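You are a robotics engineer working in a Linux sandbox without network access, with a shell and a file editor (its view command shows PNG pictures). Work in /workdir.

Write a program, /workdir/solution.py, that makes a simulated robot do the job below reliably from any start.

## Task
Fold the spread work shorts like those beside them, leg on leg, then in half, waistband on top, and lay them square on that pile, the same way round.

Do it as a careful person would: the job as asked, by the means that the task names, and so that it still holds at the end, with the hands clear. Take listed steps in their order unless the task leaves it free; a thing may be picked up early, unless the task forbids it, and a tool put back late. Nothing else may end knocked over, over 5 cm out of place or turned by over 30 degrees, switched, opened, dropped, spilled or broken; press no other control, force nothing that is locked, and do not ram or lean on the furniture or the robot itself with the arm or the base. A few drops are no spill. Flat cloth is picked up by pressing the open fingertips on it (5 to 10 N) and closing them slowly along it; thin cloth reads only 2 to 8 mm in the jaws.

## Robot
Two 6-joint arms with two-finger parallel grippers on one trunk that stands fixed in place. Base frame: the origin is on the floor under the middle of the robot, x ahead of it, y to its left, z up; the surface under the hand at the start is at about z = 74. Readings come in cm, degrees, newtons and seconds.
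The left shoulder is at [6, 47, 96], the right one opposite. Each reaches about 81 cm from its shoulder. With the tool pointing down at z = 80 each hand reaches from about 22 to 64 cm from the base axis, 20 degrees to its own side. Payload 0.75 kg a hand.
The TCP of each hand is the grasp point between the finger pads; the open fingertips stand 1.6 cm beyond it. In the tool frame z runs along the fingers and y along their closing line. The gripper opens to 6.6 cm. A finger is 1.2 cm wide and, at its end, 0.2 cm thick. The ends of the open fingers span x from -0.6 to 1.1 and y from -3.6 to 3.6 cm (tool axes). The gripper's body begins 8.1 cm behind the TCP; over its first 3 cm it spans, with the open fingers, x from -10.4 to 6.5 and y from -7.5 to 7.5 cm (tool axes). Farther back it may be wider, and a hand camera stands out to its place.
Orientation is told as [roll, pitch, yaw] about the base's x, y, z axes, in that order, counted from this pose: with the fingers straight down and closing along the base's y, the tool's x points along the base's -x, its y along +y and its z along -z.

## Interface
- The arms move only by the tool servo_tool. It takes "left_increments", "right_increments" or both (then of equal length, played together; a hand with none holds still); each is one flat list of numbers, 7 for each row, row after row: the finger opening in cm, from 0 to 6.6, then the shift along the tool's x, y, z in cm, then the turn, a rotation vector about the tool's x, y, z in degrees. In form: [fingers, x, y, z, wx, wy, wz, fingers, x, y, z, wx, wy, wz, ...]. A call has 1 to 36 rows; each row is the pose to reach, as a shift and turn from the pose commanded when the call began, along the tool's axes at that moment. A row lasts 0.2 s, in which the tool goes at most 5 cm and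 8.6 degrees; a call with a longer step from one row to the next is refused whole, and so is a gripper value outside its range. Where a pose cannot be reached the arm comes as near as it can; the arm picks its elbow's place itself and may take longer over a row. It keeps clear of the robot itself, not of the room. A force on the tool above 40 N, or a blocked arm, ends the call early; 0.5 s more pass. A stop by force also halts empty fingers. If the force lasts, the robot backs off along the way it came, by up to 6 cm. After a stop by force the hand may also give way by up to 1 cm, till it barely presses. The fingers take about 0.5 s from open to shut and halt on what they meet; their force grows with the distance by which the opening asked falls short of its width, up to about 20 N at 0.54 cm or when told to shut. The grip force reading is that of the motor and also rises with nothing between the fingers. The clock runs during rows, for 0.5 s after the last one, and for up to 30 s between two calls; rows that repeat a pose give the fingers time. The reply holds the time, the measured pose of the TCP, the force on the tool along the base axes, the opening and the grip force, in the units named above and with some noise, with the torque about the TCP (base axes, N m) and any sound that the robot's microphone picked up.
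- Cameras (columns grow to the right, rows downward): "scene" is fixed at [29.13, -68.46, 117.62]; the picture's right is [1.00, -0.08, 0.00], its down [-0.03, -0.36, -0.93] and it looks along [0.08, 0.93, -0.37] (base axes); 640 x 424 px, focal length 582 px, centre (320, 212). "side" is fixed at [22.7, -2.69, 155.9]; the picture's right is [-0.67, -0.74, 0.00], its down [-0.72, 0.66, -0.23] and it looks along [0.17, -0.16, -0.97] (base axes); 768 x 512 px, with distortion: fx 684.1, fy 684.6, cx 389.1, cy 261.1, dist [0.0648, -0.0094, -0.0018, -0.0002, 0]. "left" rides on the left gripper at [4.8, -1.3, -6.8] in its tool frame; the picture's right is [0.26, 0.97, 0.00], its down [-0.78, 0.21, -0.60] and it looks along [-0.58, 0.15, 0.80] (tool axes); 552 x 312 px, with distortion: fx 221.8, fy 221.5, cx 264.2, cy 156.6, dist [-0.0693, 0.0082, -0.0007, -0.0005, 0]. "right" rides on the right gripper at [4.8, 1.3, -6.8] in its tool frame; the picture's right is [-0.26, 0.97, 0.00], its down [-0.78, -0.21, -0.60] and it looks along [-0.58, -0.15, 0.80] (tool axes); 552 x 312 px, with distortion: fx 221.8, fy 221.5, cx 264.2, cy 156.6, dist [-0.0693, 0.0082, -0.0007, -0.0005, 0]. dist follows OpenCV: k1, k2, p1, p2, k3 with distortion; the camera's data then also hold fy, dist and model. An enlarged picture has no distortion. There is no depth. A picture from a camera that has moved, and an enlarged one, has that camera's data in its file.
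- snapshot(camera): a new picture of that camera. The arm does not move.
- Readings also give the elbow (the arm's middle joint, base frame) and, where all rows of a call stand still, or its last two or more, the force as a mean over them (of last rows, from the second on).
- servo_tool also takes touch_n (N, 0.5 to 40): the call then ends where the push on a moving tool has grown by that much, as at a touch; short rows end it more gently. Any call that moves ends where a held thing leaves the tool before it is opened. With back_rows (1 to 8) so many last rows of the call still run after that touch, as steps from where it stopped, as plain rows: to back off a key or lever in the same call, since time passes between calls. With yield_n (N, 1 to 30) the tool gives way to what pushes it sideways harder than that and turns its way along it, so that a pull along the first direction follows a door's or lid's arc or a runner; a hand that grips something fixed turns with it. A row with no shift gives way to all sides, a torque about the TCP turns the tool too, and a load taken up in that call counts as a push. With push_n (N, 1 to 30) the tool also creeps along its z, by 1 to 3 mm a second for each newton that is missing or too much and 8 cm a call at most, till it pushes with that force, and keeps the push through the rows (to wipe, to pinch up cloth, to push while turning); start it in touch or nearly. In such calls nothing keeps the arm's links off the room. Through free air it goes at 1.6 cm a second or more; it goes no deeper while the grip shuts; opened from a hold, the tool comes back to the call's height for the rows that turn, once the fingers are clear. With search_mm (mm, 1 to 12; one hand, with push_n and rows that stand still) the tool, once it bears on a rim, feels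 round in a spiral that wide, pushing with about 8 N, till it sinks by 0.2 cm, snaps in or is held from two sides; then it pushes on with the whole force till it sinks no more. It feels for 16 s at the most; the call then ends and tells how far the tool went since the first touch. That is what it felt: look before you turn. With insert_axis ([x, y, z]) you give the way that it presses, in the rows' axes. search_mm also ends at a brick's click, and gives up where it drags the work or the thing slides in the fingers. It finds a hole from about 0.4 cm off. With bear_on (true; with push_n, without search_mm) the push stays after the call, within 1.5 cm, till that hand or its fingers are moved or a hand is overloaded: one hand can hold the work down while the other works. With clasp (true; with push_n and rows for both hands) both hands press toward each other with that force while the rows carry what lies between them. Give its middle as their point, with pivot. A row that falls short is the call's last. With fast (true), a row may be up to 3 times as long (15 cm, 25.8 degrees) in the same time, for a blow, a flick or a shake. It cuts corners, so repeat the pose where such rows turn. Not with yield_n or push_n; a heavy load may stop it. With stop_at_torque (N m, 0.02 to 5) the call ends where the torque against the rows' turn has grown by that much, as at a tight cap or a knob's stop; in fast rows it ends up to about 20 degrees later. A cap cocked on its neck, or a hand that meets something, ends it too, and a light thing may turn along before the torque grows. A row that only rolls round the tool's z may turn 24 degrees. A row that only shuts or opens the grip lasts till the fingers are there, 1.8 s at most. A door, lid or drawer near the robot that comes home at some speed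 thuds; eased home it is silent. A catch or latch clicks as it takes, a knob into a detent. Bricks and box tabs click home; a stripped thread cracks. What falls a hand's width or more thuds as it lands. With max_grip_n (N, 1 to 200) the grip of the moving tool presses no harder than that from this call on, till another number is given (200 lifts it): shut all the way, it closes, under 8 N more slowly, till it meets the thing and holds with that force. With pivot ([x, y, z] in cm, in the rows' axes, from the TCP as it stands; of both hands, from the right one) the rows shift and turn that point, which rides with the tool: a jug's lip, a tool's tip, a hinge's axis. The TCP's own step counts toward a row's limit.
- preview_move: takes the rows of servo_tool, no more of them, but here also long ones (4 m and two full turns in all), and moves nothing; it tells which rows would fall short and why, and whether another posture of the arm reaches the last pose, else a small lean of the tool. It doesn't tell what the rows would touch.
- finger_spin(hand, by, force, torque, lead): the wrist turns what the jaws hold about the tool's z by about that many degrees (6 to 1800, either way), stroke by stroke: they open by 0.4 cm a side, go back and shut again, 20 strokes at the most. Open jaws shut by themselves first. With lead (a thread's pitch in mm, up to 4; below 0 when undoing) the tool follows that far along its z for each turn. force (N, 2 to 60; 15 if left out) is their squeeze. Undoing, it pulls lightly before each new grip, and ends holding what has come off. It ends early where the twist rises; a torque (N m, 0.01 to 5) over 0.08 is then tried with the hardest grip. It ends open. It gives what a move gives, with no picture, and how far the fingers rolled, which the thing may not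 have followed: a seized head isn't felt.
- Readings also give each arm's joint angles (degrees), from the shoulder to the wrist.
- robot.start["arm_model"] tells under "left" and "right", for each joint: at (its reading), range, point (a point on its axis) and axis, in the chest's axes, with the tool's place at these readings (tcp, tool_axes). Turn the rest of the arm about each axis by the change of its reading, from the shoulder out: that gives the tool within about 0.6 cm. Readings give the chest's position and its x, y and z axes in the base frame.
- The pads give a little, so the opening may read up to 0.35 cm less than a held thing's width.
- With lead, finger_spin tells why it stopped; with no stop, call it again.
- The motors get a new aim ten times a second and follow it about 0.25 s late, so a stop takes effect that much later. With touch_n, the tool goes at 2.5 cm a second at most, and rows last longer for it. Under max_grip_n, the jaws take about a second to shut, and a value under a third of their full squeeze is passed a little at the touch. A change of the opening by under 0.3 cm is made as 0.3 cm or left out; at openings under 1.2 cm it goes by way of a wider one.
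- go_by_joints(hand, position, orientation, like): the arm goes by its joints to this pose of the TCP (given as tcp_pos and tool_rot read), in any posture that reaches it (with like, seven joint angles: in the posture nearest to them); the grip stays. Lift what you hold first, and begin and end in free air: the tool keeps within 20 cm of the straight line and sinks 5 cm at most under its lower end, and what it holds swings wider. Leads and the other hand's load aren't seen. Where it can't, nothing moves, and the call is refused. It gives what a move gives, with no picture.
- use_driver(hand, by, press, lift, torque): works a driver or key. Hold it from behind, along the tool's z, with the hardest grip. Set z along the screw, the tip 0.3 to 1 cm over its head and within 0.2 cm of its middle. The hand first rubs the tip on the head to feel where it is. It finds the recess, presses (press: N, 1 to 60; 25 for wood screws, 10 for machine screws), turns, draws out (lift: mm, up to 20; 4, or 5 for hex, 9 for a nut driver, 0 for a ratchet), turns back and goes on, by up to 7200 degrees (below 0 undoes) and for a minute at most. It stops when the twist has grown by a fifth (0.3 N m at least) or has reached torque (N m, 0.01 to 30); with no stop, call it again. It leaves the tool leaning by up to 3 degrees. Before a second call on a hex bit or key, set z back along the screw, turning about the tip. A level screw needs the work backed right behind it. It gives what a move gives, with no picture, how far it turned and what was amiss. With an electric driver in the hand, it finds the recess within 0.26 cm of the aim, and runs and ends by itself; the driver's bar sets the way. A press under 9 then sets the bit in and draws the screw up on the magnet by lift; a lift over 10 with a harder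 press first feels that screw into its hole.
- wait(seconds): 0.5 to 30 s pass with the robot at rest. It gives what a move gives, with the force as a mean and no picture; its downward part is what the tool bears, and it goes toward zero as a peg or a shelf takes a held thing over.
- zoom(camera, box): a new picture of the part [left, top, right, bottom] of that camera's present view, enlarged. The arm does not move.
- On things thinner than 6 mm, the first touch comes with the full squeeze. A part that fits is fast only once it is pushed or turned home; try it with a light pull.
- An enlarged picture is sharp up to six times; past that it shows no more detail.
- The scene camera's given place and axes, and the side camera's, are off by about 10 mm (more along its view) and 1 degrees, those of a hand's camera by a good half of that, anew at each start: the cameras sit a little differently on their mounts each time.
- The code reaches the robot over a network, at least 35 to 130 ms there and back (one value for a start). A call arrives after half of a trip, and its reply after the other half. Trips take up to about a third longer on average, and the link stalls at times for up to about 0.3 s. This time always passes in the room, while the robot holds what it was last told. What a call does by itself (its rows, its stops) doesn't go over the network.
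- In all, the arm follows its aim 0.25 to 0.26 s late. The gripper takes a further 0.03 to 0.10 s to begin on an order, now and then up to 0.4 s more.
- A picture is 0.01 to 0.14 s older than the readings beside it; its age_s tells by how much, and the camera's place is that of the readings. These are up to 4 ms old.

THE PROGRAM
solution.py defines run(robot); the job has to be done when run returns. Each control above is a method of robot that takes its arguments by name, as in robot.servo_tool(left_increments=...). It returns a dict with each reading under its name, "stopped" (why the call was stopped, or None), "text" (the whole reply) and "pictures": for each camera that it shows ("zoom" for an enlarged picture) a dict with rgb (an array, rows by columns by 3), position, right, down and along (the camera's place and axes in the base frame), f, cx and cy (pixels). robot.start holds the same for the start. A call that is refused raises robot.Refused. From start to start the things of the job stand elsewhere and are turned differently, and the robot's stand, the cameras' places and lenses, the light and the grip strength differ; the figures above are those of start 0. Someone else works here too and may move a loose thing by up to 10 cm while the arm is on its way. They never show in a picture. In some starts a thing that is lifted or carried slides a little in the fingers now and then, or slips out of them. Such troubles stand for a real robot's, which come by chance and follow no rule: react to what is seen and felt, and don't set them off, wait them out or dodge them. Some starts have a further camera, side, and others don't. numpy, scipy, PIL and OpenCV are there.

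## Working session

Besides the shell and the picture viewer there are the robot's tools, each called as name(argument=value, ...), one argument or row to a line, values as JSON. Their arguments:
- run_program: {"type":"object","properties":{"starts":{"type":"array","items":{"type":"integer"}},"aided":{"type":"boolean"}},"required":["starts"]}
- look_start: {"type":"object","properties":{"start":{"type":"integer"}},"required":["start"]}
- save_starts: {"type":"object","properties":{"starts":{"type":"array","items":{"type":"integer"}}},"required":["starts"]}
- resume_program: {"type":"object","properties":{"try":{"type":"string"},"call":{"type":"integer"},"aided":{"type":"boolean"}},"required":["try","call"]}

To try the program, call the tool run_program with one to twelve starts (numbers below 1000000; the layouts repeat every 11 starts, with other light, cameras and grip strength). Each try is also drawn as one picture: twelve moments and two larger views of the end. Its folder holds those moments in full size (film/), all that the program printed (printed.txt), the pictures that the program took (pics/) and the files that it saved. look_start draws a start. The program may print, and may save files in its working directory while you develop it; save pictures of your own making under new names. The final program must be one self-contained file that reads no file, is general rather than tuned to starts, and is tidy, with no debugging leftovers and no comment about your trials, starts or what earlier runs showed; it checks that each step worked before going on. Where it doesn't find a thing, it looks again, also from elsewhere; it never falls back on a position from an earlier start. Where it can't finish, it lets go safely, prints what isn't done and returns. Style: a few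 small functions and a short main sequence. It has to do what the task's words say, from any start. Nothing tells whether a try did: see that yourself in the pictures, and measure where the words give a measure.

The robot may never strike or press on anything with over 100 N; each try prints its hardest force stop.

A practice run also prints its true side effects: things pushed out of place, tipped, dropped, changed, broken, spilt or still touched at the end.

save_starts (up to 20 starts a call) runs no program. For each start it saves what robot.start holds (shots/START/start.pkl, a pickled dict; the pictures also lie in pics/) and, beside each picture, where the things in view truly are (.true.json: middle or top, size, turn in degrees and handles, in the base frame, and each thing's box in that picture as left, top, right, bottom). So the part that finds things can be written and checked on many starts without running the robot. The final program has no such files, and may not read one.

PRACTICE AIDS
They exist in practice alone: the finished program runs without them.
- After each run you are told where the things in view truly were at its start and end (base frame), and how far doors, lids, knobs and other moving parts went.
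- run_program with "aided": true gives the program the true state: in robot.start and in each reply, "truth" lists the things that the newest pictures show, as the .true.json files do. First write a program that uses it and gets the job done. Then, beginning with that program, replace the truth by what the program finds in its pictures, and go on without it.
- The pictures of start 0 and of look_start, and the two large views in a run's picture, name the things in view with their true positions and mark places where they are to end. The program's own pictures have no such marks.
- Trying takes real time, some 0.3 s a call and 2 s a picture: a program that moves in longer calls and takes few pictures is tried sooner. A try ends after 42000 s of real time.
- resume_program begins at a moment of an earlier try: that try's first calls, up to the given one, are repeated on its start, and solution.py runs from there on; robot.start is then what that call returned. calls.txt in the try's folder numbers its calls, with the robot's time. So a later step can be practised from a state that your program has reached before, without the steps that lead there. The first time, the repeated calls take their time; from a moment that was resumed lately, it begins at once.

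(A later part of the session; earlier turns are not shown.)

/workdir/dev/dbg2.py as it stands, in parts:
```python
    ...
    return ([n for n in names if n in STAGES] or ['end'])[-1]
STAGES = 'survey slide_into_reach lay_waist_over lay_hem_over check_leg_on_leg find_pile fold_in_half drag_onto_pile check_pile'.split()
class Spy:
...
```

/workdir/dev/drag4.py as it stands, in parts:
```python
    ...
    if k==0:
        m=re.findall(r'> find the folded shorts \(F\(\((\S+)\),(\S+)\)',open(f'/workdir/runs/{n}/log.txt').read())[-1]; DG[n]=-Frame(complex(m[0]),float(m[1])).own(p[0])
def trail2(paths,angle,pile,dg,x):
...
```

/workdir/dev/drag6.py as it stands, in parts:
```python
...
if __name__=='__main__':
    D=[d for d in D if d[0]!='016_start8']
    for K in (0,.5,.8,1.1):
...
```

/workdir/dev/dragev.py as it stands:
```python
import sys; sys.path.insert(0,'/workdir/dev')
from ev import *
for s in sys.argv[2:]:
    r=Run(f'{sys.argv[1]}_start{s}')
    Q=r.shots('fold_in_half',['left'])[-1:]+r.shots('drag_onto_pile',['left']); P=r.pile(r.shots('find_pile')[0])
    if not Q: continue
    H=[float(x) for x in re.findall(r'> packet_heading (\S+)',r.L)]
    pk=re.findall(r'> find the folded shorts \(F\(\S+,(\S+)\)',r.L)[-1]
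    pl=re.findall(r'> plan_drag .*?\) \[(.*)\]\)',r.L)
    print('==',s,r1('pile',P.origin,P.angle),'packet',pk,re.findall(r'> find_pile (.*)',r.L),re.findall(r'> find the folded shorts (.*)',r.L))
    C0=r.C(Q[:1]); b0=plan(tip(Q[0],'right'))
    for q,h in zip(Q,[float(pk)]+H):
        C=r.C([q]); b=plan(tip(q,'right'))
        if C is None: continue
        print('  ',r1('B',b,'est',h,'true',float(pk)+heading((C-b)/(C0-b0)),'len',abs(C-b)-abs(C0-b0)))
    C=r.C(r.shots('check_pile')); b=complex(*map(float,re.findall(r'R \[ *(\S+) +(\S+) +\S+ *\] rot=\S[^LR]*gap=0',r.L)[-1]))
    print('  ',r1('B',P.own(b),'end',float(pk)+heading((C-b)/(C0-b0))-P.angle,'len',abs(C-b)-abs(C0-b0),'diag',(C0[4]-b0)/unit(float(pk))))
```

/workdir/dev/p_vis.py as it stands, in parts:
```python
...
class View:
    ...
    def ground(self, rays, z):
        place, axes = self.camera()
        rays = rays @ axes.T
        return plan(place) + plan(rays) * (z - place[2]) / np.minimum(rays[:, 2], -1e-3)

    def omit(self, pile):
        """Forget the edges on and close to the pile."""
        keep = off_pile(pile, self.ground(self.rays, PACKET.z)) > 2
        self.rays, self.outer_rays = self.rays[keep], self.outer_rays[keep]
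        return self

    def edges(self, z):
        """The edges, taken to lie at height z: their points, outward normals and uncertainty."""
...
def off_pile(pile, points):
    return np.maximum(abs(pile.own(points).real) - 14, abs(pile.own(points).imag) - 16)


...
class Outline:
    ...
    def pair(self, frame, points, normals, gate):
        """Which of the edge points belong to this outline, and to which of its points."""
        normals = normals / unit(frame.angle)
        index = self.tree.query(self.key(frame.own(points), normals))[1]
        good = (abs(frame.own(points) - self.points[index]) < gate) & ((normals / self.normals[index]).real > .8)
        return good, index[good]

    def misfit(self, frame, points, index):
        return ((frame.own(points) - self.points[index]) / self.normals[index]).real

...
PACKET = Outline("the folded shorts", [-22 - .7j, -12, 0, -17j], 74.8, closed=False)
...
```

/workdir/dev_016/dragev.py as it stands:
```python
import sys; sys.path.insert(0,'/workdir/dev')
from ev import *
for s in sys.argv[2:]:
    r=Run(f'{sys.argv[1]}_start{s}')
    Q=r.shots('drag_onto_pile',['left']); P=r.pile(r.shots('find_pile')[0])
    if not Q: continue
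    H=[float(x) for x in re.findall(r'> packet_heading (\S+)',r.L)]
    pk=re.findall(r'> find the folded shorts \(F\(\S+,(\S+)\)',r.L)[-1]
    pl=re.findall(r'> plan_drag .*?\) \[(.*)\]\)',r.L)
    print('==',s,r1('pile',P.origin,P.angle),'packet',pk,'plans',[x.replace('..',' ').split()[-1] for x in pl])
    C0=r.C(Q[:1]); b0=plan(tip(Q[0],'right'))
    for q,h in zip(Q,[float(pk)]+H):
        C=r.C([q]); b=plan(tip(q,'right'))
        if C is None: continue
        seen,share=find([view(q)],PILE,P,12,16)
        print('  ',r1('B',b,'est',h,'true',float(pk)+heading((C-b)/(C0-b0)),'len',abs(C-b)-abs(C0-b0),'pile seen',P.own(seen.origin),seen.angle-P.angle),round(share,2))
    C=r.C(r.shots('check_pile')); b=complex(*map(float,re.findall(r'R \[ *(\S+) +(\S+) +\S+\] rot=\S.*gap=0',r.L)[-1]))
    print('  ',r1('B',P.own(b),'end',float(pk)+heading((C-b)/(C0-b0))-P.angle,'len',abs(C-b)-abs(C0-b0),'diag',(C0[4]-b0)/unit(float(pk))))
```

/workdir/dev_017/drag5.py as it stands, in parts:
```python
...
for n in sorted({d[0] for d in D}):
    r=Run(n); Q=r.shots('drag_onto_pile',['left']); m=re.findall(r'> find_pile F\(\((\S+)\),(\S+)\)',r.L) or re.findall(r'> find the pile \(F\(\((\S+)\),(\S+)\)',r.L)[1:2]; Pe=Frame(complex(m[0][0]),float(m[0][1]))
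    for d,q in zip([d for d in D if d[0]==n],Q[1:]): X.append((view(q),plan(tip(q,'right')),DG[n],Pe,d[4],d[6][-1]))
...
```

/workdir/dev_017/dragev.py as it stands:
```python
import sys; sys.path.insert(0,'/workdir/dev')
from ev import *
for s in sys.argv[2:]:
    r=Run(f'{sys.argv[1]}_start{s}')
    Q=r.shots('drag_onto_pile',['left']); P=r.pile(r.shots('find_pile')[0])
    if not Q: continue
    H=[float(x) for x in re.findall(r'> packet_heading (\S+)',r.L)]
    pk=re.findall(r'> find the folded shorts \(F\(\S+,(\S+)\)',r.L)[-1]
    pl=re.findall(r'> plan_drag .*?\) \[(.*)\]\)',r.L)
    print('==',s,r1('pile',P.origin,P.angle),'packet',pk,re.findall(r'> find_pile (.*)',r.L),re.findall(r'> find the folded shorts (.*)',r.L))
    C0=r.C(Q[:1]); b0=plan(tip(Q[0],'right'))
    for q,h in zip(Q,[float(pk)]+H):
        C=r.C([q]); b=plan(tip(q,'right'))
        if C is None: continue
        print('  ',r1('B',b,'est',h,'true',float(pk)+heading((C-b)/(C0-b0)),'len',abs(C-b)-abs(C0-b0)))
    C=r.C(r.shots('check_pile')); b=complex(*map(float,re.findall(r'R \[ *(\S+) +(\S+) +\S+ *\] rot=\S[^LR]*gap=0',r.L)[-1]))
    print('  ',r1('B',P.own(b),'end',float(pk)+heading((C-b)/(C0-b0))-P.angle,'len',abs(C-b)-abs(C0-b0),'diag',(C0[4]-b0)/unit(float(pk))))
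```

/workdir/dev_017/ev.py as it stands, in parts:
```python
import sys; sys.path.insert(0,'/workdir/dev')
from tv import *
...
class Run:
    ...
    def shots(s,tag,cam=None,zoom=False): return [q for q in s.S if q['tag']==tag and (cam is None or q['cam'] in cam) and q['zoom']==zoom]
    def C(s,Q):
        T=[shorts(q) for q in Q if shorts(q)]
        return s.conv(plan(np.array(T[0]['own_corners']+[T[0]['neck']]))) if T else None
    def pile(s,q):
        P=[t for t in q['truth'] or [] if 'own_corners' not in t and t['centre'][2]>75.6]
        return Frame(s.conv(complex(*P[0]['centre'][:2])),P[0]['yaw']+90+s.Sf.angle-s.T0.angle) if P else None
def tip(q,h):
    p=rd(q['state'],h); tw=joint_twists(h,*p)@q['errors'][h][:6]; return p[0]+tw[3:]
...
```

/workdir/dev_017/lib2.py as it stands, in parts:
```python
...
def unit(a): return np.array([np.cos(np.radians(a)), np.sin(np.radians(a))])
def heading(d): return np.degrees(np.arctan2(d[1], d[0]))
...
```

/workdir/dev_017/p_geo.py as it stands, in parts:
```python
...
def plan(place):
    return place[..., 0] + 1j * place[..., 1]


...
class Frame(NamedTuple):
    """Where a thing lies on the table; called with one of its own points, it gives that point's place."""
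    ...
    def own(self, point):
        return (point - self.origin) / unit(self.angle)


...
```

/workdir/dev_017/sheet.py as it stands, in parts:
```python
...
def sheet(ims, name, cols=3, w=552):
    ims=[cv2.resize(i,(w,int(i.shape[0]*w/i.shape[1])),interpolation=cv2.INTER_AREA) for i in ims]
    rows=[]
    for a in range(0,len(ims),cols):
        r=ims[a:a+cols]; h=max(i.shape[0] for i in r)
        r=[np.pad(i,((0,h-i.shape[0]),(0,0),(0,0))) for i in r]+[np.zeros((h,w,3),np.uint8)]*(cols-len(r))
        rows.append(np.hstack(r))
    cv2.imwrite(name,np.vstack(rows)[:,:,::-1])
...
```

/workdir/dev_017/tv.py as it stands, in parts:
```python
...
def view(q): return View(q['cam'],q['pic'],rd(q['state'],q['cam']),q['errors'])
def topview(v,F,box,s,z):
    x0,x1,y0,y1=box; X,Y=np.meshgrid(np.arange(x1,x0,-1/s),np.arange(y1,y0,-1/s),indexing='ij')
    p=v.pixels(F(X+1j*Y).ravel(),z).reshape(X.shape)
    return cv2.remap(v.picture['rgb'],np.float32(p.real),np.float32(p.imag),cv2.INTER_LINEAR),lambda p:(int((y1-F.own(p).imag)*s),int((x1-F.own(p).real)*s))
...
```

View /workdir/view/s.png

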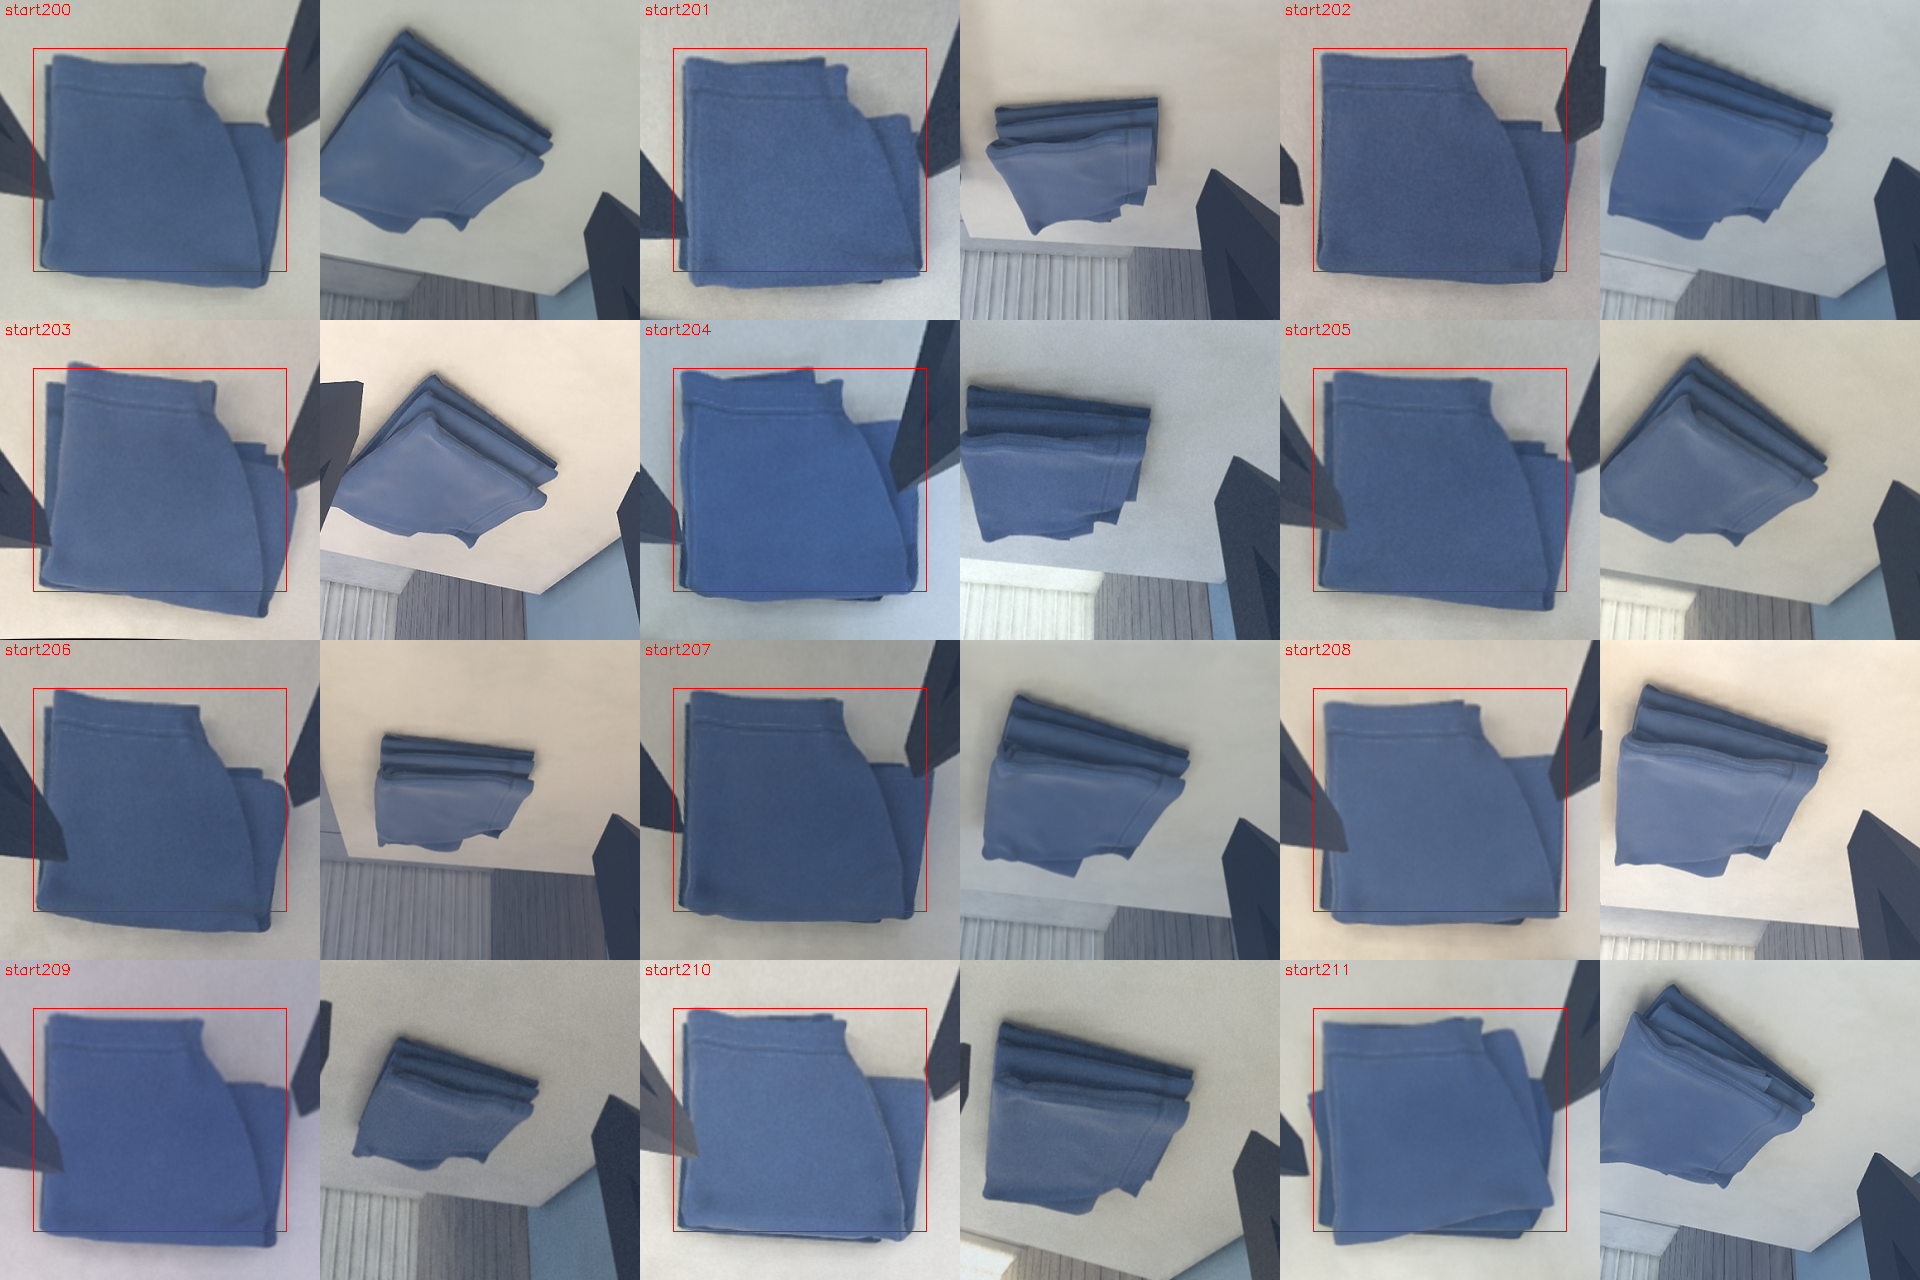

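```bash
cd /workdir; python3 dev/dragev.py 019 $(seq 200 210) | cut -c1-150; for s in $(seq 200 211); do echo "== $s"; grep -A8 "> find_pile" runs/019_start$s/log.txt | tail -5 | grep -vE "^>" | sed -E 's/rot=\[[^]]*\] //g; s/ +/ /g' | cut -c1-170; grep "fold_in_half left" runs/019_start$s/log.txt | cut -c1-100; done
```

```text
== 200 pile (49.4-42.6j) -14.8 packet 13.2 ['F((49.2-42.5j),-14.8)'] ['(F((61.1+21.5j),13.2) 1.0)']
   B (40.9-7.2j) est 13.2 true [13.2 13.2 13.2 13.2 13.2] len [0. 0. 0. 0. 0.]
   B (60.2-29.9j) est 55.5 true [51.  52.4 55.1 55.2 57.2] len [ 0.2 -0.1 -1.4 -1.5 -1.8]
   B (54.1-41.4j) est 29.9 true [38.6 32.9 29.1 30.2 29.5] len [ 0.6  0.1 -0.5  0.2 -0.4]
   B (44.8-48.6j) est 7.9 true [14.6  9.3  8.8  6.6  7.6] len [ 2.9  0.3 -0.8  0.6 -0.2]
   B (-13.9-9.4j) end [ 6.2  1.4  0.1 -0.5 -0.8] len [3.8 1.1 0.6 0.4 0.4] diag (26.3+23j)
== 201 pile (42.4-58.4j) 11.9 packet 8.0 ['F((42-58.4j),12.6)'] ['(F((62.9+20.6j),8.0) 1.0)']
   B (41-7.3j) est 8.0 true [8. 8. 8. 8. 8.] len [0. 0. 0. 0. 0.]
   B (48.6-38.4j) est 30.3 true [28.4 29.4 31.2 31.1 32.6] len [-0.1  0.  -1.3 -1.3 -1.6]
   B (41.5-51.9j) est 16.5 true [16.5 19.3 16.3 16.  17. ] len [ 2.2 -0.3 -1.1 -0.7 -1. ]
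   B (36-61.1j) est 12.8 true [12.6 15.  11.9 10.6 11.9] len [ 5.8  1.  -1.   0.4 -0.5]
   B (-12.7-10j) end [ 2.   3.7  0.4 -0.7 -0.5] len [5.8 1.1 0.2 0.2 0. ] diag (24.9+23.2j)
== 202 pile (52.5-43.1j) 1.4 packet 10.8 ['F((52.4-42.7j),1.5)'] ['(F((61.9+21.7j),10.8) 1.0)']
   B (41.1-7.6j) est 10.8 true [10.8 10.8 10.8 10.8 10.8] len [0. 0. 0. 0. 0.]
   B (54.8-25.7j) est 45.5 true [39.7 41.4 46.2 46.2 48.6] len [-0.9 -0.  -1.7 -1.8 -2.1]
   B (55.4-40.8j) est 35.5 true [41.8 36.9 33.9 34.7 35. ] len [ 0.3 -0.2 -1.1 -0.3 -1.1]
   B (48.1-48.7j) est 16.4 true [14.3 17.1 16.9 14.5 16.1] len [ 4.3  1.1 -1.   0.3 -0.8]
   B (-12.9-10.1j) end [-0.6  2.2  0.1 -0.4 -0.5] len [4.7 1.5 0.5 0.2 0.2] diag (25.4+24.7j)
== 203 pile (53.5-49j) -15.1 packet 13.0 ['F((53.3-49j),-15.6)'] ['(F((62.1+22.6j),13.0) 1.0)']
   B (41.2-5.2j) est 13.0 true [13. 13. 13. 13. 13.] len [0. 0. 0. 0. 0.]
   B (65.7-37.1j) est 61.8 true [56.8 57.4 59.2 59.8 59.8] len [-0.2 -0.3 -1.2 -1.2 -0.7]
   B (57.7-50.3j) est 28.0 true [38.3 31.  25.3 25.7 24.5] len [ 0.8 -0.2 -0.6  0.2  0.5]
   B (48-55.2j) est 6.6 true [2.6 9.6 5.5 3.9 3.8] len [ 5.  -0.7 -0.7  0.8  0.5]
   B (-14.7-9.1j) end [-1.4  4.8 -2.8 -2.8 -4.9] len [6.1 0.2 0.7 0.8 1.5] diag (26.2+22.4j)
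== 204 pile (42.7-52j) 5.0 packet 8.3 ['F((42.5-51.8j),5.1)'] ['(F((59.2+20.4j),8.3) 0.9)']
   B (41.1-7.6j) est 8.3 true [8.3 8.3 8.3 8.3 8.3] len [0. 0. 0. 0. 0.]
   B (46.2-28.2j) est 25.9 true [18.2 23.6 26.  25.8 27.9] len [ 0.2 -0.2 -1.3 -1.3 -1.7]
   B (44.5-45.6j) est 17.5 true [15.7 19.4 17.9 17.3 18.8] len [ 5.1 -0.8 -0.9 -0.3 -1. ]
   B (38.8-54.3j) est 6.6 true [5.4 9.  7.  5.2 7. ] len [ 5.9  0.8 -0.8  0.3 -0.1]
   B (-8.9-10.5j) end [ 0.8  2.7  0.2 -0.5 -1. ] len [5.8 0.7 0.4 0.2 0.2] diag (21.2+24j)
== 205 pile (50.6-45.4j) -18.3 packet 11.6 ['F((50.5-45.3j),-18.5)'] ['(F((61.9+21.6j),11.6) 1.0)']
   B (40.9-7.4j) est 11.6 true [11.6 11.6 11.6 11.6 11.6] len [0. 0. 0. 0. 0.]
   B (60.9-32.1j) est 51.0 true [42.1 47.2 51.1 50.7 53.7] len [-0.2 -0.  -1.7 -1.8 -2.3]
   B (54.5-45.4j) est 25.2 true [32.8 28.5 23.  23.4 23.5] len [-0.1  0.4 -0.7 -0.2 -0.8]
   B (44.7-51j) est 2.4 true [1.  4.1 2.9 0.1 1.3] len [ 3.3  1.  -0.5  0.2 -0.6]
   B (-13.8-9.9j) end [ 1.   1.8 -1.2 -2.3 -2.2] len [4.  1.5 0.8 0.3 0.3] diag (26+23.7j)
== 206 pile (44.1-64.9j) 0.8 packet 9.5 ['F((43.4-64.6j),0.2)'] ['(F((63.2+21.2j),9.5) 1.0)']
   B (41-7.5j) est 9.5 true [9.5 9.5 9.5 9.5 9.5] len [0. 0. 0. 0. 0.]
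   B (53.8-47.2j) est 35.9 true [30.1 30.2 33.4 33.8 35. ] len [ 0.3  0.1 -0.9 -1.  -1.2]
   B (44.8-61.6j) est 17.2 true [15.9 15.6 14.1 14.2 14.5] len [ 2.2 -1.3 -0.8 -0.3 -0.5]
   B (37.7-68.1j) est 8.2 true [5.8 8.7 5.5 4.1 4.8] len [ 4.9  0.8 -0.4  0.8  0. ]
   B (-14.2-9.7j) end [-1.8  1.7 -2.9 -3.7 -4.2] len [5.2 0.9 1.  0.6 0.7] diag (26+24.4j)
== 207 pile (43.6-47.7j) -7.3 packet 8.8 ['F((43.3-47.6j),-7.6)'] ['(F((62.8+20.6j),8.8) 1.0)']
   B (41.1-7.4j) est 8.8 true [8.8 8.8 8.8 8.8 8.8] len [0. 0. 0. 0. 0.]
   B (50.9-30.8j) est 36.8 true [32.8 34.1 37.4 37.2 39.4] len [-0.1  0.2 -1.2 -1.3 -1.9]
   B (48.1-44.1j) est 23.3 true [32.7 24.9 22.6 22.8 23.9] len [ 0.4 -0.  -0.6 -0.1 -0.9]
   B (37.7-50.1j) est -1.2 true [ 0.3  0.9 -1.9 -2.8 -2. ] len [ 5.   1.3 -0.8  0.5 -0.3]
   B (-13.1-10j) end [ 3.8  3.3 -0.8 -0.9 -1.8] len [5.3 1.6 0.9 0.8 0.6] diag (25.4+23.9j)
== 208 pile (41.7-44.1j) -8.7 packet 7.2 ['F((41.2-44.1j),-8.8)'] ['(F((63+20.6j),7.2) 1.0)']
   B (41-7.4j) est 7.2 true [7.2 7.2 7.2 7.2 7.2] len [0. 0. 0. 0. 0.]
   B (48.9-27.3j) est 35.6 true [32.5 32.2 34.4 34.4 36. ] len [-0.2 -0.1 -1.1 -1.1 -1.5]
   B (46.2-41.3j) est 22.5 true [31.3 23.6 21.7 22.2 22.7] len [ 0.4 -0.2 -0.4 -0.  -0.8]
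   B (36.1-46.9j) est -2.1 true [-5.1 -0.7 -2.1 -2.4 -2. ] len [ 6.   0.7 -0.8  0.5 -0.2]
   B (-12.8-10.5j) end [-0.5  2.3  0.5  0.6 -0.1] len [6.2 1.  0.8 0.6 0.6] diag (24.6+24.3j)
== 209 pile (54.1-59.6j) -4.3 packet 10.6 ['F((53.8-59.6j),-4.0)'] ['(F((61.9+21.6j),10.6) 1.0)']
   B (40.9-7.5j) est 10.6 true [10.6 10.6 10.6 10.6 10.6] len [0. 0. 0. 0. 0.]
   B (62.6-42j) est 51.2 true [43.8 48.8 51.3 51.4 53.5] len [ 0.  -0.  -1.5 -1.5 -1.8]
   B (57.7-56.6j) est 30.1 true [36.2 33.7 28.6 28.9 28.8] len [ 0.4  0.4 -0.3 -0.  -0.4]
   B (48.9-64.6j) est 11.1 true [15.1 13.6 11.4  8.6 10. ] len [ 3.   0.4 -0.4  0.5 -0.3]
   B (-13.3-10.3j) end [ 5.7  3.4  0.5 -1.1 -1. ] len [3.3 1.2 1.1 0.4 0.5] diag (25.6+24.5j)
== 210 pile (55.9-40.4j) 14.1 packet 10.6 ['F((55.6-40.4j),14.1)'] ['(F((61.9+20.7j),10.6) 1.0)']
   B (41-7.8j) est 10.6 true [10.6 10.6 10.6 10.6 10.6] len [0. 0. 0. 0. 0.]
   B (55.9-22.6j) est 49.2 true [44.  46.8 49.7 49.3 51.8] len [-0.2 -0.1 -1.5 -1.5 -2. ]
   B (58-36.1j) est 45.4 true [53.4 48.5 44.4 44.7 45.3] len [ 0.7  0.4 -0.5  0.1 -0.6]
   B (53.3-45.7j) est 28.5 true [25.7 30.  27.6 26.2 27.7] len [ 5.8  0.5 -1.1  0.3 -0.2]
   B (-13.1-9.8j) end [-1.   2.8 -0.7 -1.9 -1.5] len [7.  1.6 0.9 0.9 0.7] diag (25.3+23.6j)
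== 200
 #56 t=78.3 (4.6) n=14 L [44.4 22. 74.6] F=[ 0 2 13] gap=1.0 n=14 R [43.4 2.8 75.1] F=[-6 -6 12] gap=0.92 push 
 #57 t=79.6 (1.3) n=3 L [43.2 22.5 80. ] F=[-1 -2 -6] gap=0.73 n=3 R [42.3 2.1 78.7] F=[ 0 3 -5] gap=0.73 
 #58 t=81.8 (2.2) n=8 L [51.6 21.7 95.3] F=[-13 4 -4] gap=0.73 n=8 R [50.6 2.4 94. ] F=[ 2 0 -5] gap=0.7 
 #59 t=83.5 (1.7) n=6 L [59.5 14.8 94.5] F=[-19 10 -6] gap=0.7 n=6 R [61.2 -4.4 96.2] F=[-12 -8 -3] gap=0.68 
 #63 fold_in_half left [53.5-10.7j 58.9 -9.6j 65.8 +3.5j 63.5 +2.8j 61.2+21.2j] [74.4 74.4 74.4 77.2
== 201
 #57 t=84.7 (4.4) n=14 L [44.3 21.9 74.7] F=[0 1 3] gap=1.08 n=14 R [43.1 2.6 74.6] F=[-2 -1 2] gap=1.13 push ['stopped in row 11 (right hand): the held thing left the to
 #58 t=85.8 (1.1) n=2 L [43.9 22.2 79.9] F=[-1 1 -8] gap=0.7 n=2 R [42.9 2.3 79.5] F=[ 1 0 -6] gap=0.78 
 #59 t=87.8 (2.0) n=7 L [51. 21. 95.5] F=[-12 4 -4] gap=0.7 n=7 R [50.1 2.5 94.1] F=[ 1 1 -5] gap=0.76 
 #60 t=89.8 (2.0) n=6 L [59.4 14.7 94.6] F=[-20 10 -5] gap=0.7 n=6 R [61.2 -4.2 96.4] F=[-16 -11 -2] gap=0.73 
 #64 fold_in_half left [52.2 -8.5j 59.1 -9.4j 66.2 +3.3j 63.6 +0.7j 62.4+19.2j] [74.1 74.2 74.3 76.9
== 202
 #64 t=93.0 (4.7) n=14 L [45.4 22.2 74.7] F=[-7 4 11] gap=0.82 n=14 R [43.9 2.7 74.5] F=[-6 -8 11] gap=0.67 push 
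 #65 t=94.2 (1.2) n=3 L [44.4 22.7 80.1] F=[-1 0 -6] gap=0.79 n=3 R [43.1 1.9 78.8] F=[ 2 2 -6] gap=0.67 
 #66 t=96.4 (2.2) n=8 L [52.3 21.5 95.3] F=[-12 4 -4] gap=0.79 n=8 R [51.1 2.4 94.1] F=[ 6 7 -3] gap=0.65 
 #67 t=98.2 (1.8) n=6 L [59.5 14.8 94.7] F=[-19 10 -5] gap=0.79 n=6 R [61. -4.7 95.7] F=[-1 -1 -1] gap=0.65 
 #71 fold_in_half left [52.  -9.1j 56.9-11.9j 65.9 +3.8j 63.5 +3.3j 61.5+21.5j] [74.1 74.2 74.3 77.2
== 203
 #57 t=82.8 (4.8) n=14 L [44.6 21.9 74.7] F=[-2 1 3] gap=1.4 n=14 R [43.5 2.6 74.7] F=[-2 -2 2] gap=0.94 push ['stopped in row 11 (left hand): the held thing left the too
 #58 t=95.2 (12.4) n=7 L [45.1 21.5 74.7] F=[-6 4 12] gap=0.84 n=7 R [44.6 4.2 74.7] F=[-6 -9 13] gap=0.72 push 
 #59 t=96.5 (1.3) n=3 L [44.4 22.1 79.9] F=[-1 1 -6] gap=0.8 n=3 R [43.5 3.1 78.2] F=[ 0 -1 -5] gap=0.7 
 #60 t=98.8 (2.3) n=8 L [51.9 21. 95.5] F=[-14 5 -4] gap=0.8 n=8 R [51.4 4.3 94.1] F=[ 2 1 -6] gap=0.68 
 #65 fold_in_half left [50.7 -6.9j 57.1-11.3j 66.6 +4.4j 64.6 +4.7j 61.6+22.6j] [74.1 74.2 74.4 77.5
== 204
 #57 t=84.3 (9.5) n=14 L [45. 21.8 74.6] F=[-6 4 12] gap=0.84 n=14 R [43.9 2.4 74.9] F=[-3 -5 13] gap=0.38 push 
 #58 t=85.5 (1.2) n=3 L [43.8 22.4 79.9] F=[-1 -1 -6] gap=0.73 n=3 R [42.8 1.9 78.9] F=[ 0 1 -4] gap=0.38 
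 #59 t=86.4 (0.9) n=1 L [45.2 21.8 77.7] F=[-8 2 3] gap=0.7 n=1 R [44.1 2.8 78.3] F=[-3 -2 2] gap=0.38 
 #60 t=88.6 (2.2) n=6 L [45.1 21.8 85.3] F=[-1 0 -4] gap=6.59 n=6 R [44. 2.6 85.3] F=[ 5 6 -3] gap=6.56 
 #61 t=90.8 (2.2) n=8 L [ 38.1 33.6 102.3] F=[-1 -1 -5] gap=6.59 n=8 R [ 42.3 -20.3 104.6] F=[7 5 2] gap=6.56 
 #62 fold_in_half left [28.4 -1.1j 24.2 -1.6j 68.7 +9.1j 65.7 +7.7j 67.4+25.8j] [77.3 74.3 74.4 77.2
 #74 fold_in_half left [48.  -8.5j 57.7 -8.9j 63.3 +4.6j 60.7 +1.j  58.6+19.2j] [74.1 74.2 74.3 76.9
== 205
 #56 t=81.0 (4.4) n=14 L [44.8 21.8 74.5] F=[-5 3 12] gap=0.78 n=14 R [43.5 2.7 74.7] F=[-7 -8 12] gap=0.75 push 
 #57 t=82.2 (1.2) n=3 L [43.7 22.4 79.9] F=[-1 -1 -7] gap=0.78 n=3 R [42.6 1.7 78.4] F=[ 0 1 -6] gap=0.72 
 #58 t=84.5 (2.3) n=8 L [51.8 21.1 95.5] F=[-12 4 -4] gap=0.78 n=8 R [50.8 2.4 94.5] F=[ 3 3 -5] gap=0.7 
 #59 t=86.2 (1.7) n=6 L [59.4 14.9 94.5] F=[-19 9 -5] gap=0.75 n=6 R [61. -4.1 95.9] F=[-7 -4 -1] gap=0.7 
 #63 fold_in_half left [52.3 -9.7j 57. -11.5j 65.9 +3.6j 64.2 +2.6j 61.7+21.j ] [74.1 74.2 74.3 77. 
== 206
 #56 t=85.8 (4.9) n=14 L [45. 22.5 74.5] F=[-2 1 13] gap=0.7 n=14 R [44.7 2.9 74.7] F=[-10 -11 13] gap=0.86 push 
 #57 t=87.1 (1.3) n=3 L [43.9 23. 80.1] F=[-1 -1 -7] gap=0.67 n=3 R [43.8 2.1 78.6] F=[ 1 1 -6] gap=0.65 
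 #58 t=89.4 (2.3) n=8 L [52.2 22.2 95.4] F=[-12 3 -3] gap=0.67 n=8 R [52.2 2.9 94.4] F=[17 17 1] gap=0.65 
 #59 t=91.2 (1.8) n=6 L [59.3 14.7 94.4] F=[-18 10 -4] gap=0.67 n=6 R [61. -4.6 95.3] F=[2 1 0] gap=0.65 
 #63 fold_in_half left [51.9 -8.9j 57.2-11.3j 66.  +2.9j 63.7 +3.6j 62.6+20.9j] [74.1 74.1 74.4 77. 
== 207
 #64 t=93.1 (4.8) n=14 L [44.7 21.9 74.6] F=[ 0 1 13] gap=0.74 n=14 R [43.3 2.6 74.7] F=[-5 -9 13] gap=0.87 push 
 #65 t=94.6 (1.5) n=3 L [43.7 22.3 80. ] F=[-1 -2 -7] gap=0.73 n=3 R [42.3 1.8 78.6] F=[ 0 2 -5] gap=0.81 
 #66 t=96.8 (2.2) n=8 L [51.8 21.4 95.2] F=[-12 3 -4] gap=0.73 n=8 R [50.6 2.2 94. ] F=[ 9 9 -2] gap=0.8 
 #67 t=98.7 (1.9) n=6 L [59.5 14.9 94.6] F=[-16 8 -4] gap=0.72 n=6 R [61.1 -4.5 95.8] F=[-13 -8 -4] gap=0.79 
 #71 fold_in_half left [52.  -9.2j 57.3-11.8j 65.8 +2.4j 63.9 +1.7j 62.5+20.1j] [74.1 74.2 74.3 76.8
== 208
 #58 t=89.7 (9.4) n=14 L [45.4 22.1 74.8] F=[-5 4 12] gap=0.76 n=14 R [44.5 2.5 74.9] F=[ 1 -1 13] gap=0.94 push 
 #59 t=90.8 (1.1) n=3 L [44.3 22.6 79.9] F=[ 0 -1 -6] gap=0.72 n=3 R [43.2 1.8 78.5] F=[ 0 0 -6] gap=0.86 
 #60 t=93.0 (2.2) n=8 L [52.4 21.6 95.5] F=[-12 3 -4] gap=0.72 n=8 R [51.8 2.3 94.1] F=[10 11 -1] gap=0.61 
 #61 t=95.2 (2.2) n=5 L [59.6 14.8 94.5] F=[ 8 -3 3] gap=0.72 n=5 R [61.2 -4.6 95.9] F=[-14 -10 -5] gap=0.54 
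 #65 fold_in_half left [52.1 -8.6j 59.6-10.1j 65.9 +3.4j 63.9 +1.3j 62.4+19.8j] [74.1 74.2 74.3 76.6
== 209
 #63 t=92.9 (4.6) n=14 L [44.8 22.3 74.8] F=[ 2 0 12] gap=0.85 n=14 R [44.2 2.9 74.6] F=[ -9 -11 12] gap=0.75 push 
 #64 t=94.1 (1.2) n=3 L [43.7 23. 80.1] F=[ 1 -1 -6] gap=0.82 n=3 R [43.2 2. 78.7] F=[ 0 1 -5] gap=0.71 
 #65 t=96.3 (2.2) n=8 L [51.8 22.1 95.3] F=[-12 4 -4] gap=0.82 n=8 R [51.6 2.9 94. ] F=[ 7 6 -3] gap=0.71 
 #66 t=98.1 (1.8) n=6 L [59.3 14.6 94.6] F=[-17 8 -4] gap=0.82 n=6 R [61.2 -4.4 96.4] F=[-18 -12 -4] gap=0.71 
 #70 fold_in_half left [52.7-10.2j 58.2-10.8j 65.5 +3.2j 64.  +2.9j 61.5+21.3j] [74.1 74.4 74.3 77.1
== 210
 #57 t=86.4 (9.2) n=14 L [45.8 22.3 74.5] F=[-3 2 13] gap=0.7 n=14 R [45.1 2.7 74.6] F=[-3 -6 12] gap=0.76 push 
 #58 t=87.6 (1.2) n=3 L [44.8 22.8 79.9] F=[ 0 -2 -5] gap=0.67 n=3 R [44.1 1.9 78.6] F=[ 0 2 -6] gap=0.76 
 #59 t=89.8 (2.2) n=8 L [52.7 21.8 95.7] F=[-12 3 -3] gap=0.67 n=8 R [52.5 2.7 93.8] F=[ 4 3 -4] gap=0.71 
 #60 t=91.5 (1.7) n=5 L [59.4 14.8 94.7] F=[-3 3 1] gap=0.66 n=5 R [61.1 -4.9 95.1] F=[18 14 0] gap=0.7 
 #64 fold_in_half left [51.7 -9.3j 58.9-11.4j 65.9 +2.9j 63.5 +1.7j 61.5+20.1j] [74.1 74.2 74.3 77. 
== 211
 #56 t=82.9 (9.0) n=14 L [44.4 22. 74.6] F=[-3 2 14] gap=0.73 n=14 R [43.1 2.7 74.7] F=[-5 -6 12] gap=0.7 push 
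 #57 t=84.3 (1.4) n=3 L [43.3 22.4 80. ] F=[ 1 -3 -6] gap=0.66 n=3 R [42. 2. 78.8] F=[ 1 3 -5] gap=0.7 
 #58 t=86.7 (2.4) n=8 L [51.4 21.7 95.4] F=[-14 4 -4] gap=0.66 n=8 R [50.6 2.2 93.7] F=[ 6 5 -4] gap=0.66 
 #59 t=88.5 (1.8) n=6 L [59.6 14.9 94.5] F=[-20 10 -6] gap=0.66 n=6 R [61.1 -4.4 96. ] F=[-11 -7 -3] gap=0.66 
 #63 fold_in_half left [52.5 -8.1j 57.6-10.7j 66.2 +2.8j 64.  +1.6j 62.5+20.2j] [74.1 74.2 74.4 77.1
```

```bash
cd /workdir; cat > /tmp/c.py <<'E'
import sys; sys.path.insert(0,'/workdir/dev')
from ev import *
ims=[]
for s in sys.argv[2:]:
    r=Run(f'{sys.argv[1]}_start{s}'); Q=r.shots('fold_in_half',['left'])[-1:]+r.shots('drag_onto_pile',['left']); P=r.pile(r.shots('find_pile')[0])
    H=[float(re.findall(r'> find the folded shorts \(F\(\S+,(\S+)\)',r.L)[-1])]+[float(x) for x in re.findall(r'> packet_heading (\S+)',r.L)]
    m=re.findall(r'> find the folded shorts \(F\(\((\S+)\),(\S+)\)',r.L)[-1]; dg=-Frame(complex(m[0]),float(m[1])).own(plan(tip(Q[0],'right')))
    for k,(q,h) in enumerate(zip(Q,H)):
        F=Frame(plan(tip(q,'right')),h); v=view(q); im,f=topview(v,F,(-10,35,-12,33),7,75.3)
        cv2.polylines(im,[np.array([f(F(p+dg*(.98 if k else 1))) for p in PACKET.corners])],False,(255,0,0),1)
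        cv2.polylines(im,[np.array([f(P(p)) for p in (13.9+15.85j,13.9-15.85j,-13.9-15.85j,-13.9+15.85j)])],True,(0,255,0),1)
        for c in r.C([q]): cv2.circle(im,f(c),3,(255,255,0),-1)
        cv2.putText(im,s,(4,14),0,.5,(255,0,0),1); ims.append(im)
sheet(ims,'/workdir/view/s.png',4,315)
E
python3 /tmp/c.py 019 203 206 209 208; cp /tmp/c.py dev/dragtop.py
```

```text
(no output)
```

View /workdir/view/s.png

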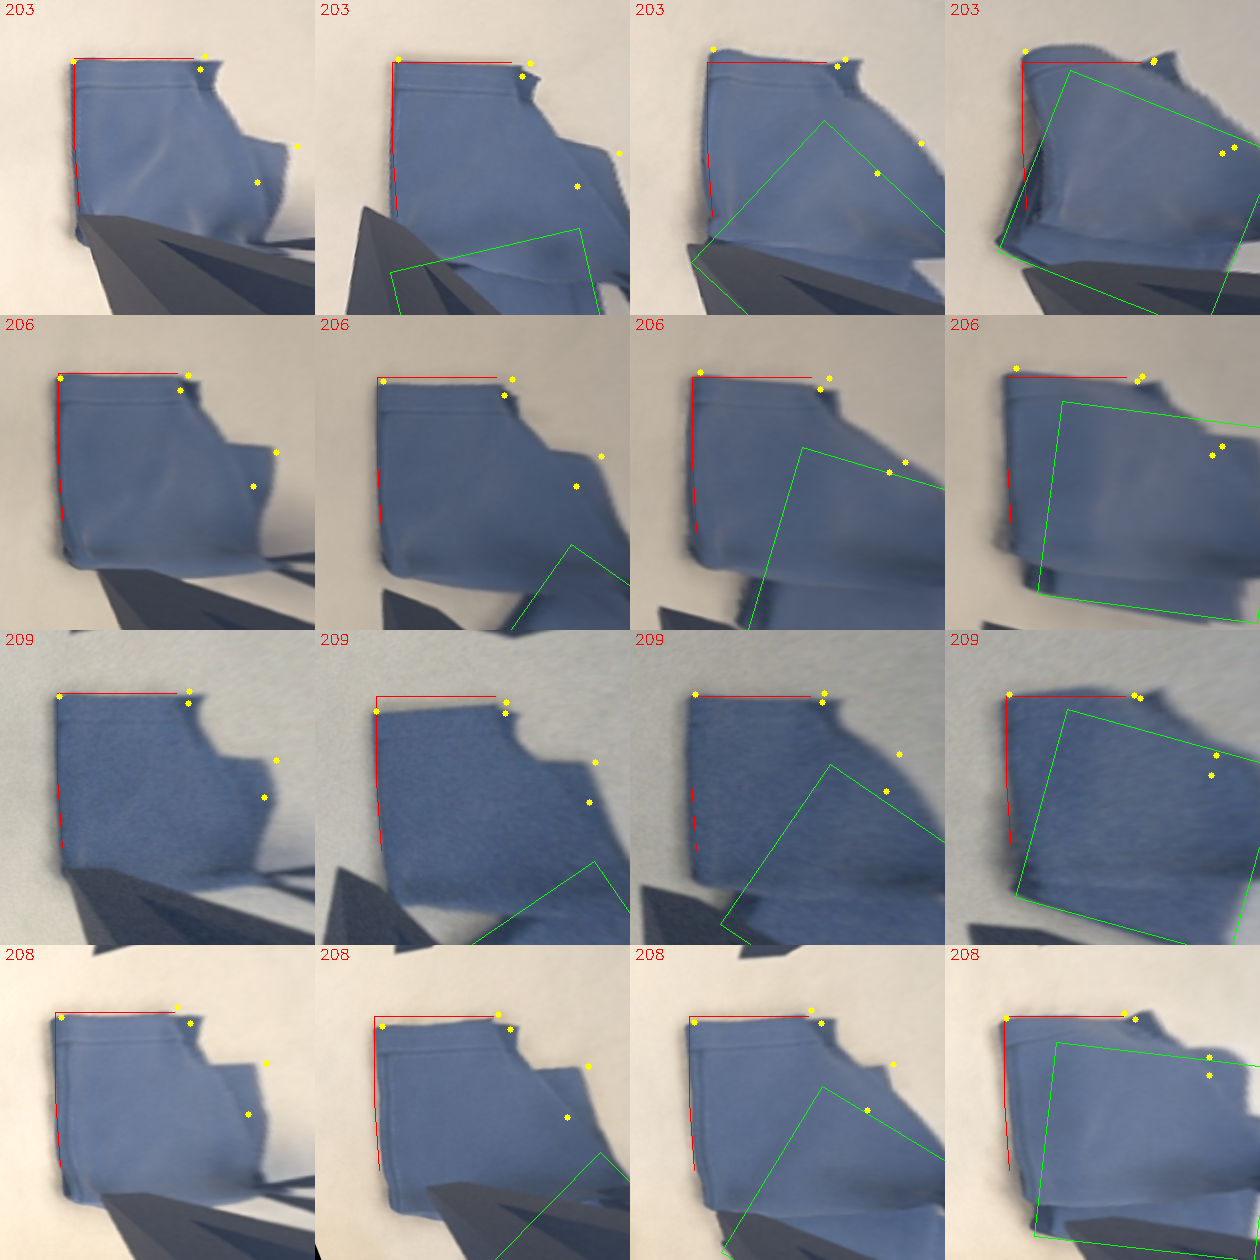

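```bash
cd /workdir; cat > dev/drag8.py <<'E'
import sys; sys.path.insert(0,'/workdir/dev')
from ev import *
import os
X=[]
for d in sorted(glob.glob('/workdir/runs/01[679]_start*')):
    n=os.path.basename(d)
    if n in('016_start8','019_start211'): continue
    r=Run(n); Q=r.shots('fold_in_half',['left'])[-1:]*(n>'019')+r.shots('drag_onto_pile',['left'])
    if len(Q)!=4: continue
    m=re.findall(r'> find_pile F\(\((\S+)\),(\S+)\)',r.L) or re.findall(r'> find the pile \(F\(\((\S+)\),(\S+)\)',r.L)[1:2]; Pe=Frame(complex(m[0][0]),float(m[0][1]))
    m=re.findall(r'> find the folded shorts \(F\(\((\S+)\),(\S+)\)',r.L)[-1]; pk=float(m[1]); B=[plan(tip(q,'right')) for q in Q]; dg=-Frame(complex(m[0]),pk).own(B[0]); C=[r.C([q]) for q in Q]
    bE=complex(*map(float,re.findall(r'R \[ *(\S+) +(\S+) +\S+ *\] rot=\S[^LR]*gap=0',r.L)[-1])); CE=r.C(r.shots('check_pile')); endlen=(abs(CE-bE)-abs(C[0]-B[0]))[[2,3,4,4]].mean()
    for k in (1,2,3):
        t=pk+heading((C[k]-B[k])/(C[0]-B[0]))[[2,3,4,4]].mean(); X.append((n,view(Q[k]).omit(Pe),B[k],dg,Pe,t,(abs(C[k]-B[k])-abs(C[0]-B[0]))[[2,3,4,4]].mean(),endlen))
def est(view,b,dg,pile,guess,shr=(-.7,),ramp=7.5,z=74.8,w=1.2,pri=0,mid=-.7):
    points,normals,doubt=view.edges(z)
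    points=view.ground(view.rays,z+np.interp(off_pile(pile,points),[0,ramp],[3,0]))[doubt<.8]; normals=normals[doubt<.8]; best=[]
    for a in guess+np.arange(-8,8.1,.5):
        for k in shr:
            f=Frame(b+dg*(1+k/34)*unit(a),a); g,i=PACKET.pair(f,points,normals,3); best.append((np.exp(-(PACKET.misfit(f,points[g],i)/w)**2).sum()-.01*(a-guess)**2-pri*(k-mid)**2,a,k))
    return max(best)[1:]
S=np.arange(-2.5,2.1,.25)
T=np.array([x[5:] for x in X]); print('true len',T[:,1].reshape(-1,3).mean(0),T[:,1].reshape(-1,3).std(0),'end',T[:,2].mean(),T[:,2].std())
for k in [{},dict(shr=S),dict(shr=S,pri=1.5),dict(shr=S,pri=1.5,ramp=6),dict(shr=S,pri=1.5,w=.8)]:
    R=np.array([est(*x[1:5],round(x[5]),**k) for x in X]); E=(R[:,0]-T[:,0]).reshape(-1,3); L=(R[:,1]-T[:,1]).reshape(-1,3); L2=(R[:,1]-T[:,2]).reshape(-1,3)
    print({a:b for a,b in k.items() if a!='shr'},len(k),'ang',E.mean(0),np.round(E.std(0),2).tolist(),'max',abs(E).max(0),'len',L.mean(0),np.round(L.std(0),2).tolist(),'end',L2.mean(0),np.round(L2.std(0),2).tolist(),'019',E[-11:].mean(0),E[[-8,-5]].ravel())
E
python3 dev/drag8.py
```

```text
true len [-1.4 -0.4 -0. ] [0.5 0.4 0.4] end 0.7309587500573814 0.47736130961145107
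{} 0 ang [-0.   0.8  0.8] [2.11, 1.06, 1.08] max [7.2 3.7 3.7] len [ 0.7 -0.3 -0.7] [0.45, 0.4, 0.45] end [-1.4 -1.4 -1.4] [0.48, 0.48, 0.48] 019 [-0.7  1.   1.2] [1.8 3.  2.2 1.7 3.7 3.7]
{} 1 ang [1.4 0.7 0.5] [1.47, 0.81, 0.96] max [7.5 2.7 3.2] len [-0.2 -0.3 -0.4] [0.55, 0.26, 0.28] end [-2.3 -1.4 -1.1] [0.78, 0.37, 0.33] 019 [1.2 1.  1. ] [1.8 1.  0.7 2.7 2.7 3.2]
{'pri': 1.5} 2 ang [1.3 0.7 0.5] [1.62, 0.8, 0.96] max [8.  2.7 3.2] len [-0.1 -0.3 -0.4] [0.48, 0.24, 0.29] end [-2.2 -1.5 -1.2] [0.72, 0.36, 0.34] 019 [1.2 1.  1. ] [1.8 1.5 0.7 2.7 2.7 3.2]
{'pri': 1.5, 'ramp': 6} 3 ang [ 1.3  0.8 -0.3] [1.61, 0.81, 0.98] max [8.  2.7 2.7] len [-0.1 -0.4 -0.5] [0.48, 0.24, 0.34] end [-2.2 -1.5 -1.3] [0.71, 0.36, 0.38] 019 [1.1 1.  0.1] [1.8 1.5 0.7 2.7 2.7 2.7]
{'pri': 1.5, 'w': 0.8} 3 ang [1.3 0.7 0.5] [1.44, 0.76, 0.95] max [7.5 2.7 3.2] len [-0.2 -0.3 -0.5] [0.51, 0.24, 0.28] end [-2.3 -1.5 -1.2] [0.75, 0.36, 0.34] 019 [1.2 1.  0.9] [1.8 1.5 0.7 2.7 2.7 3.2]
```

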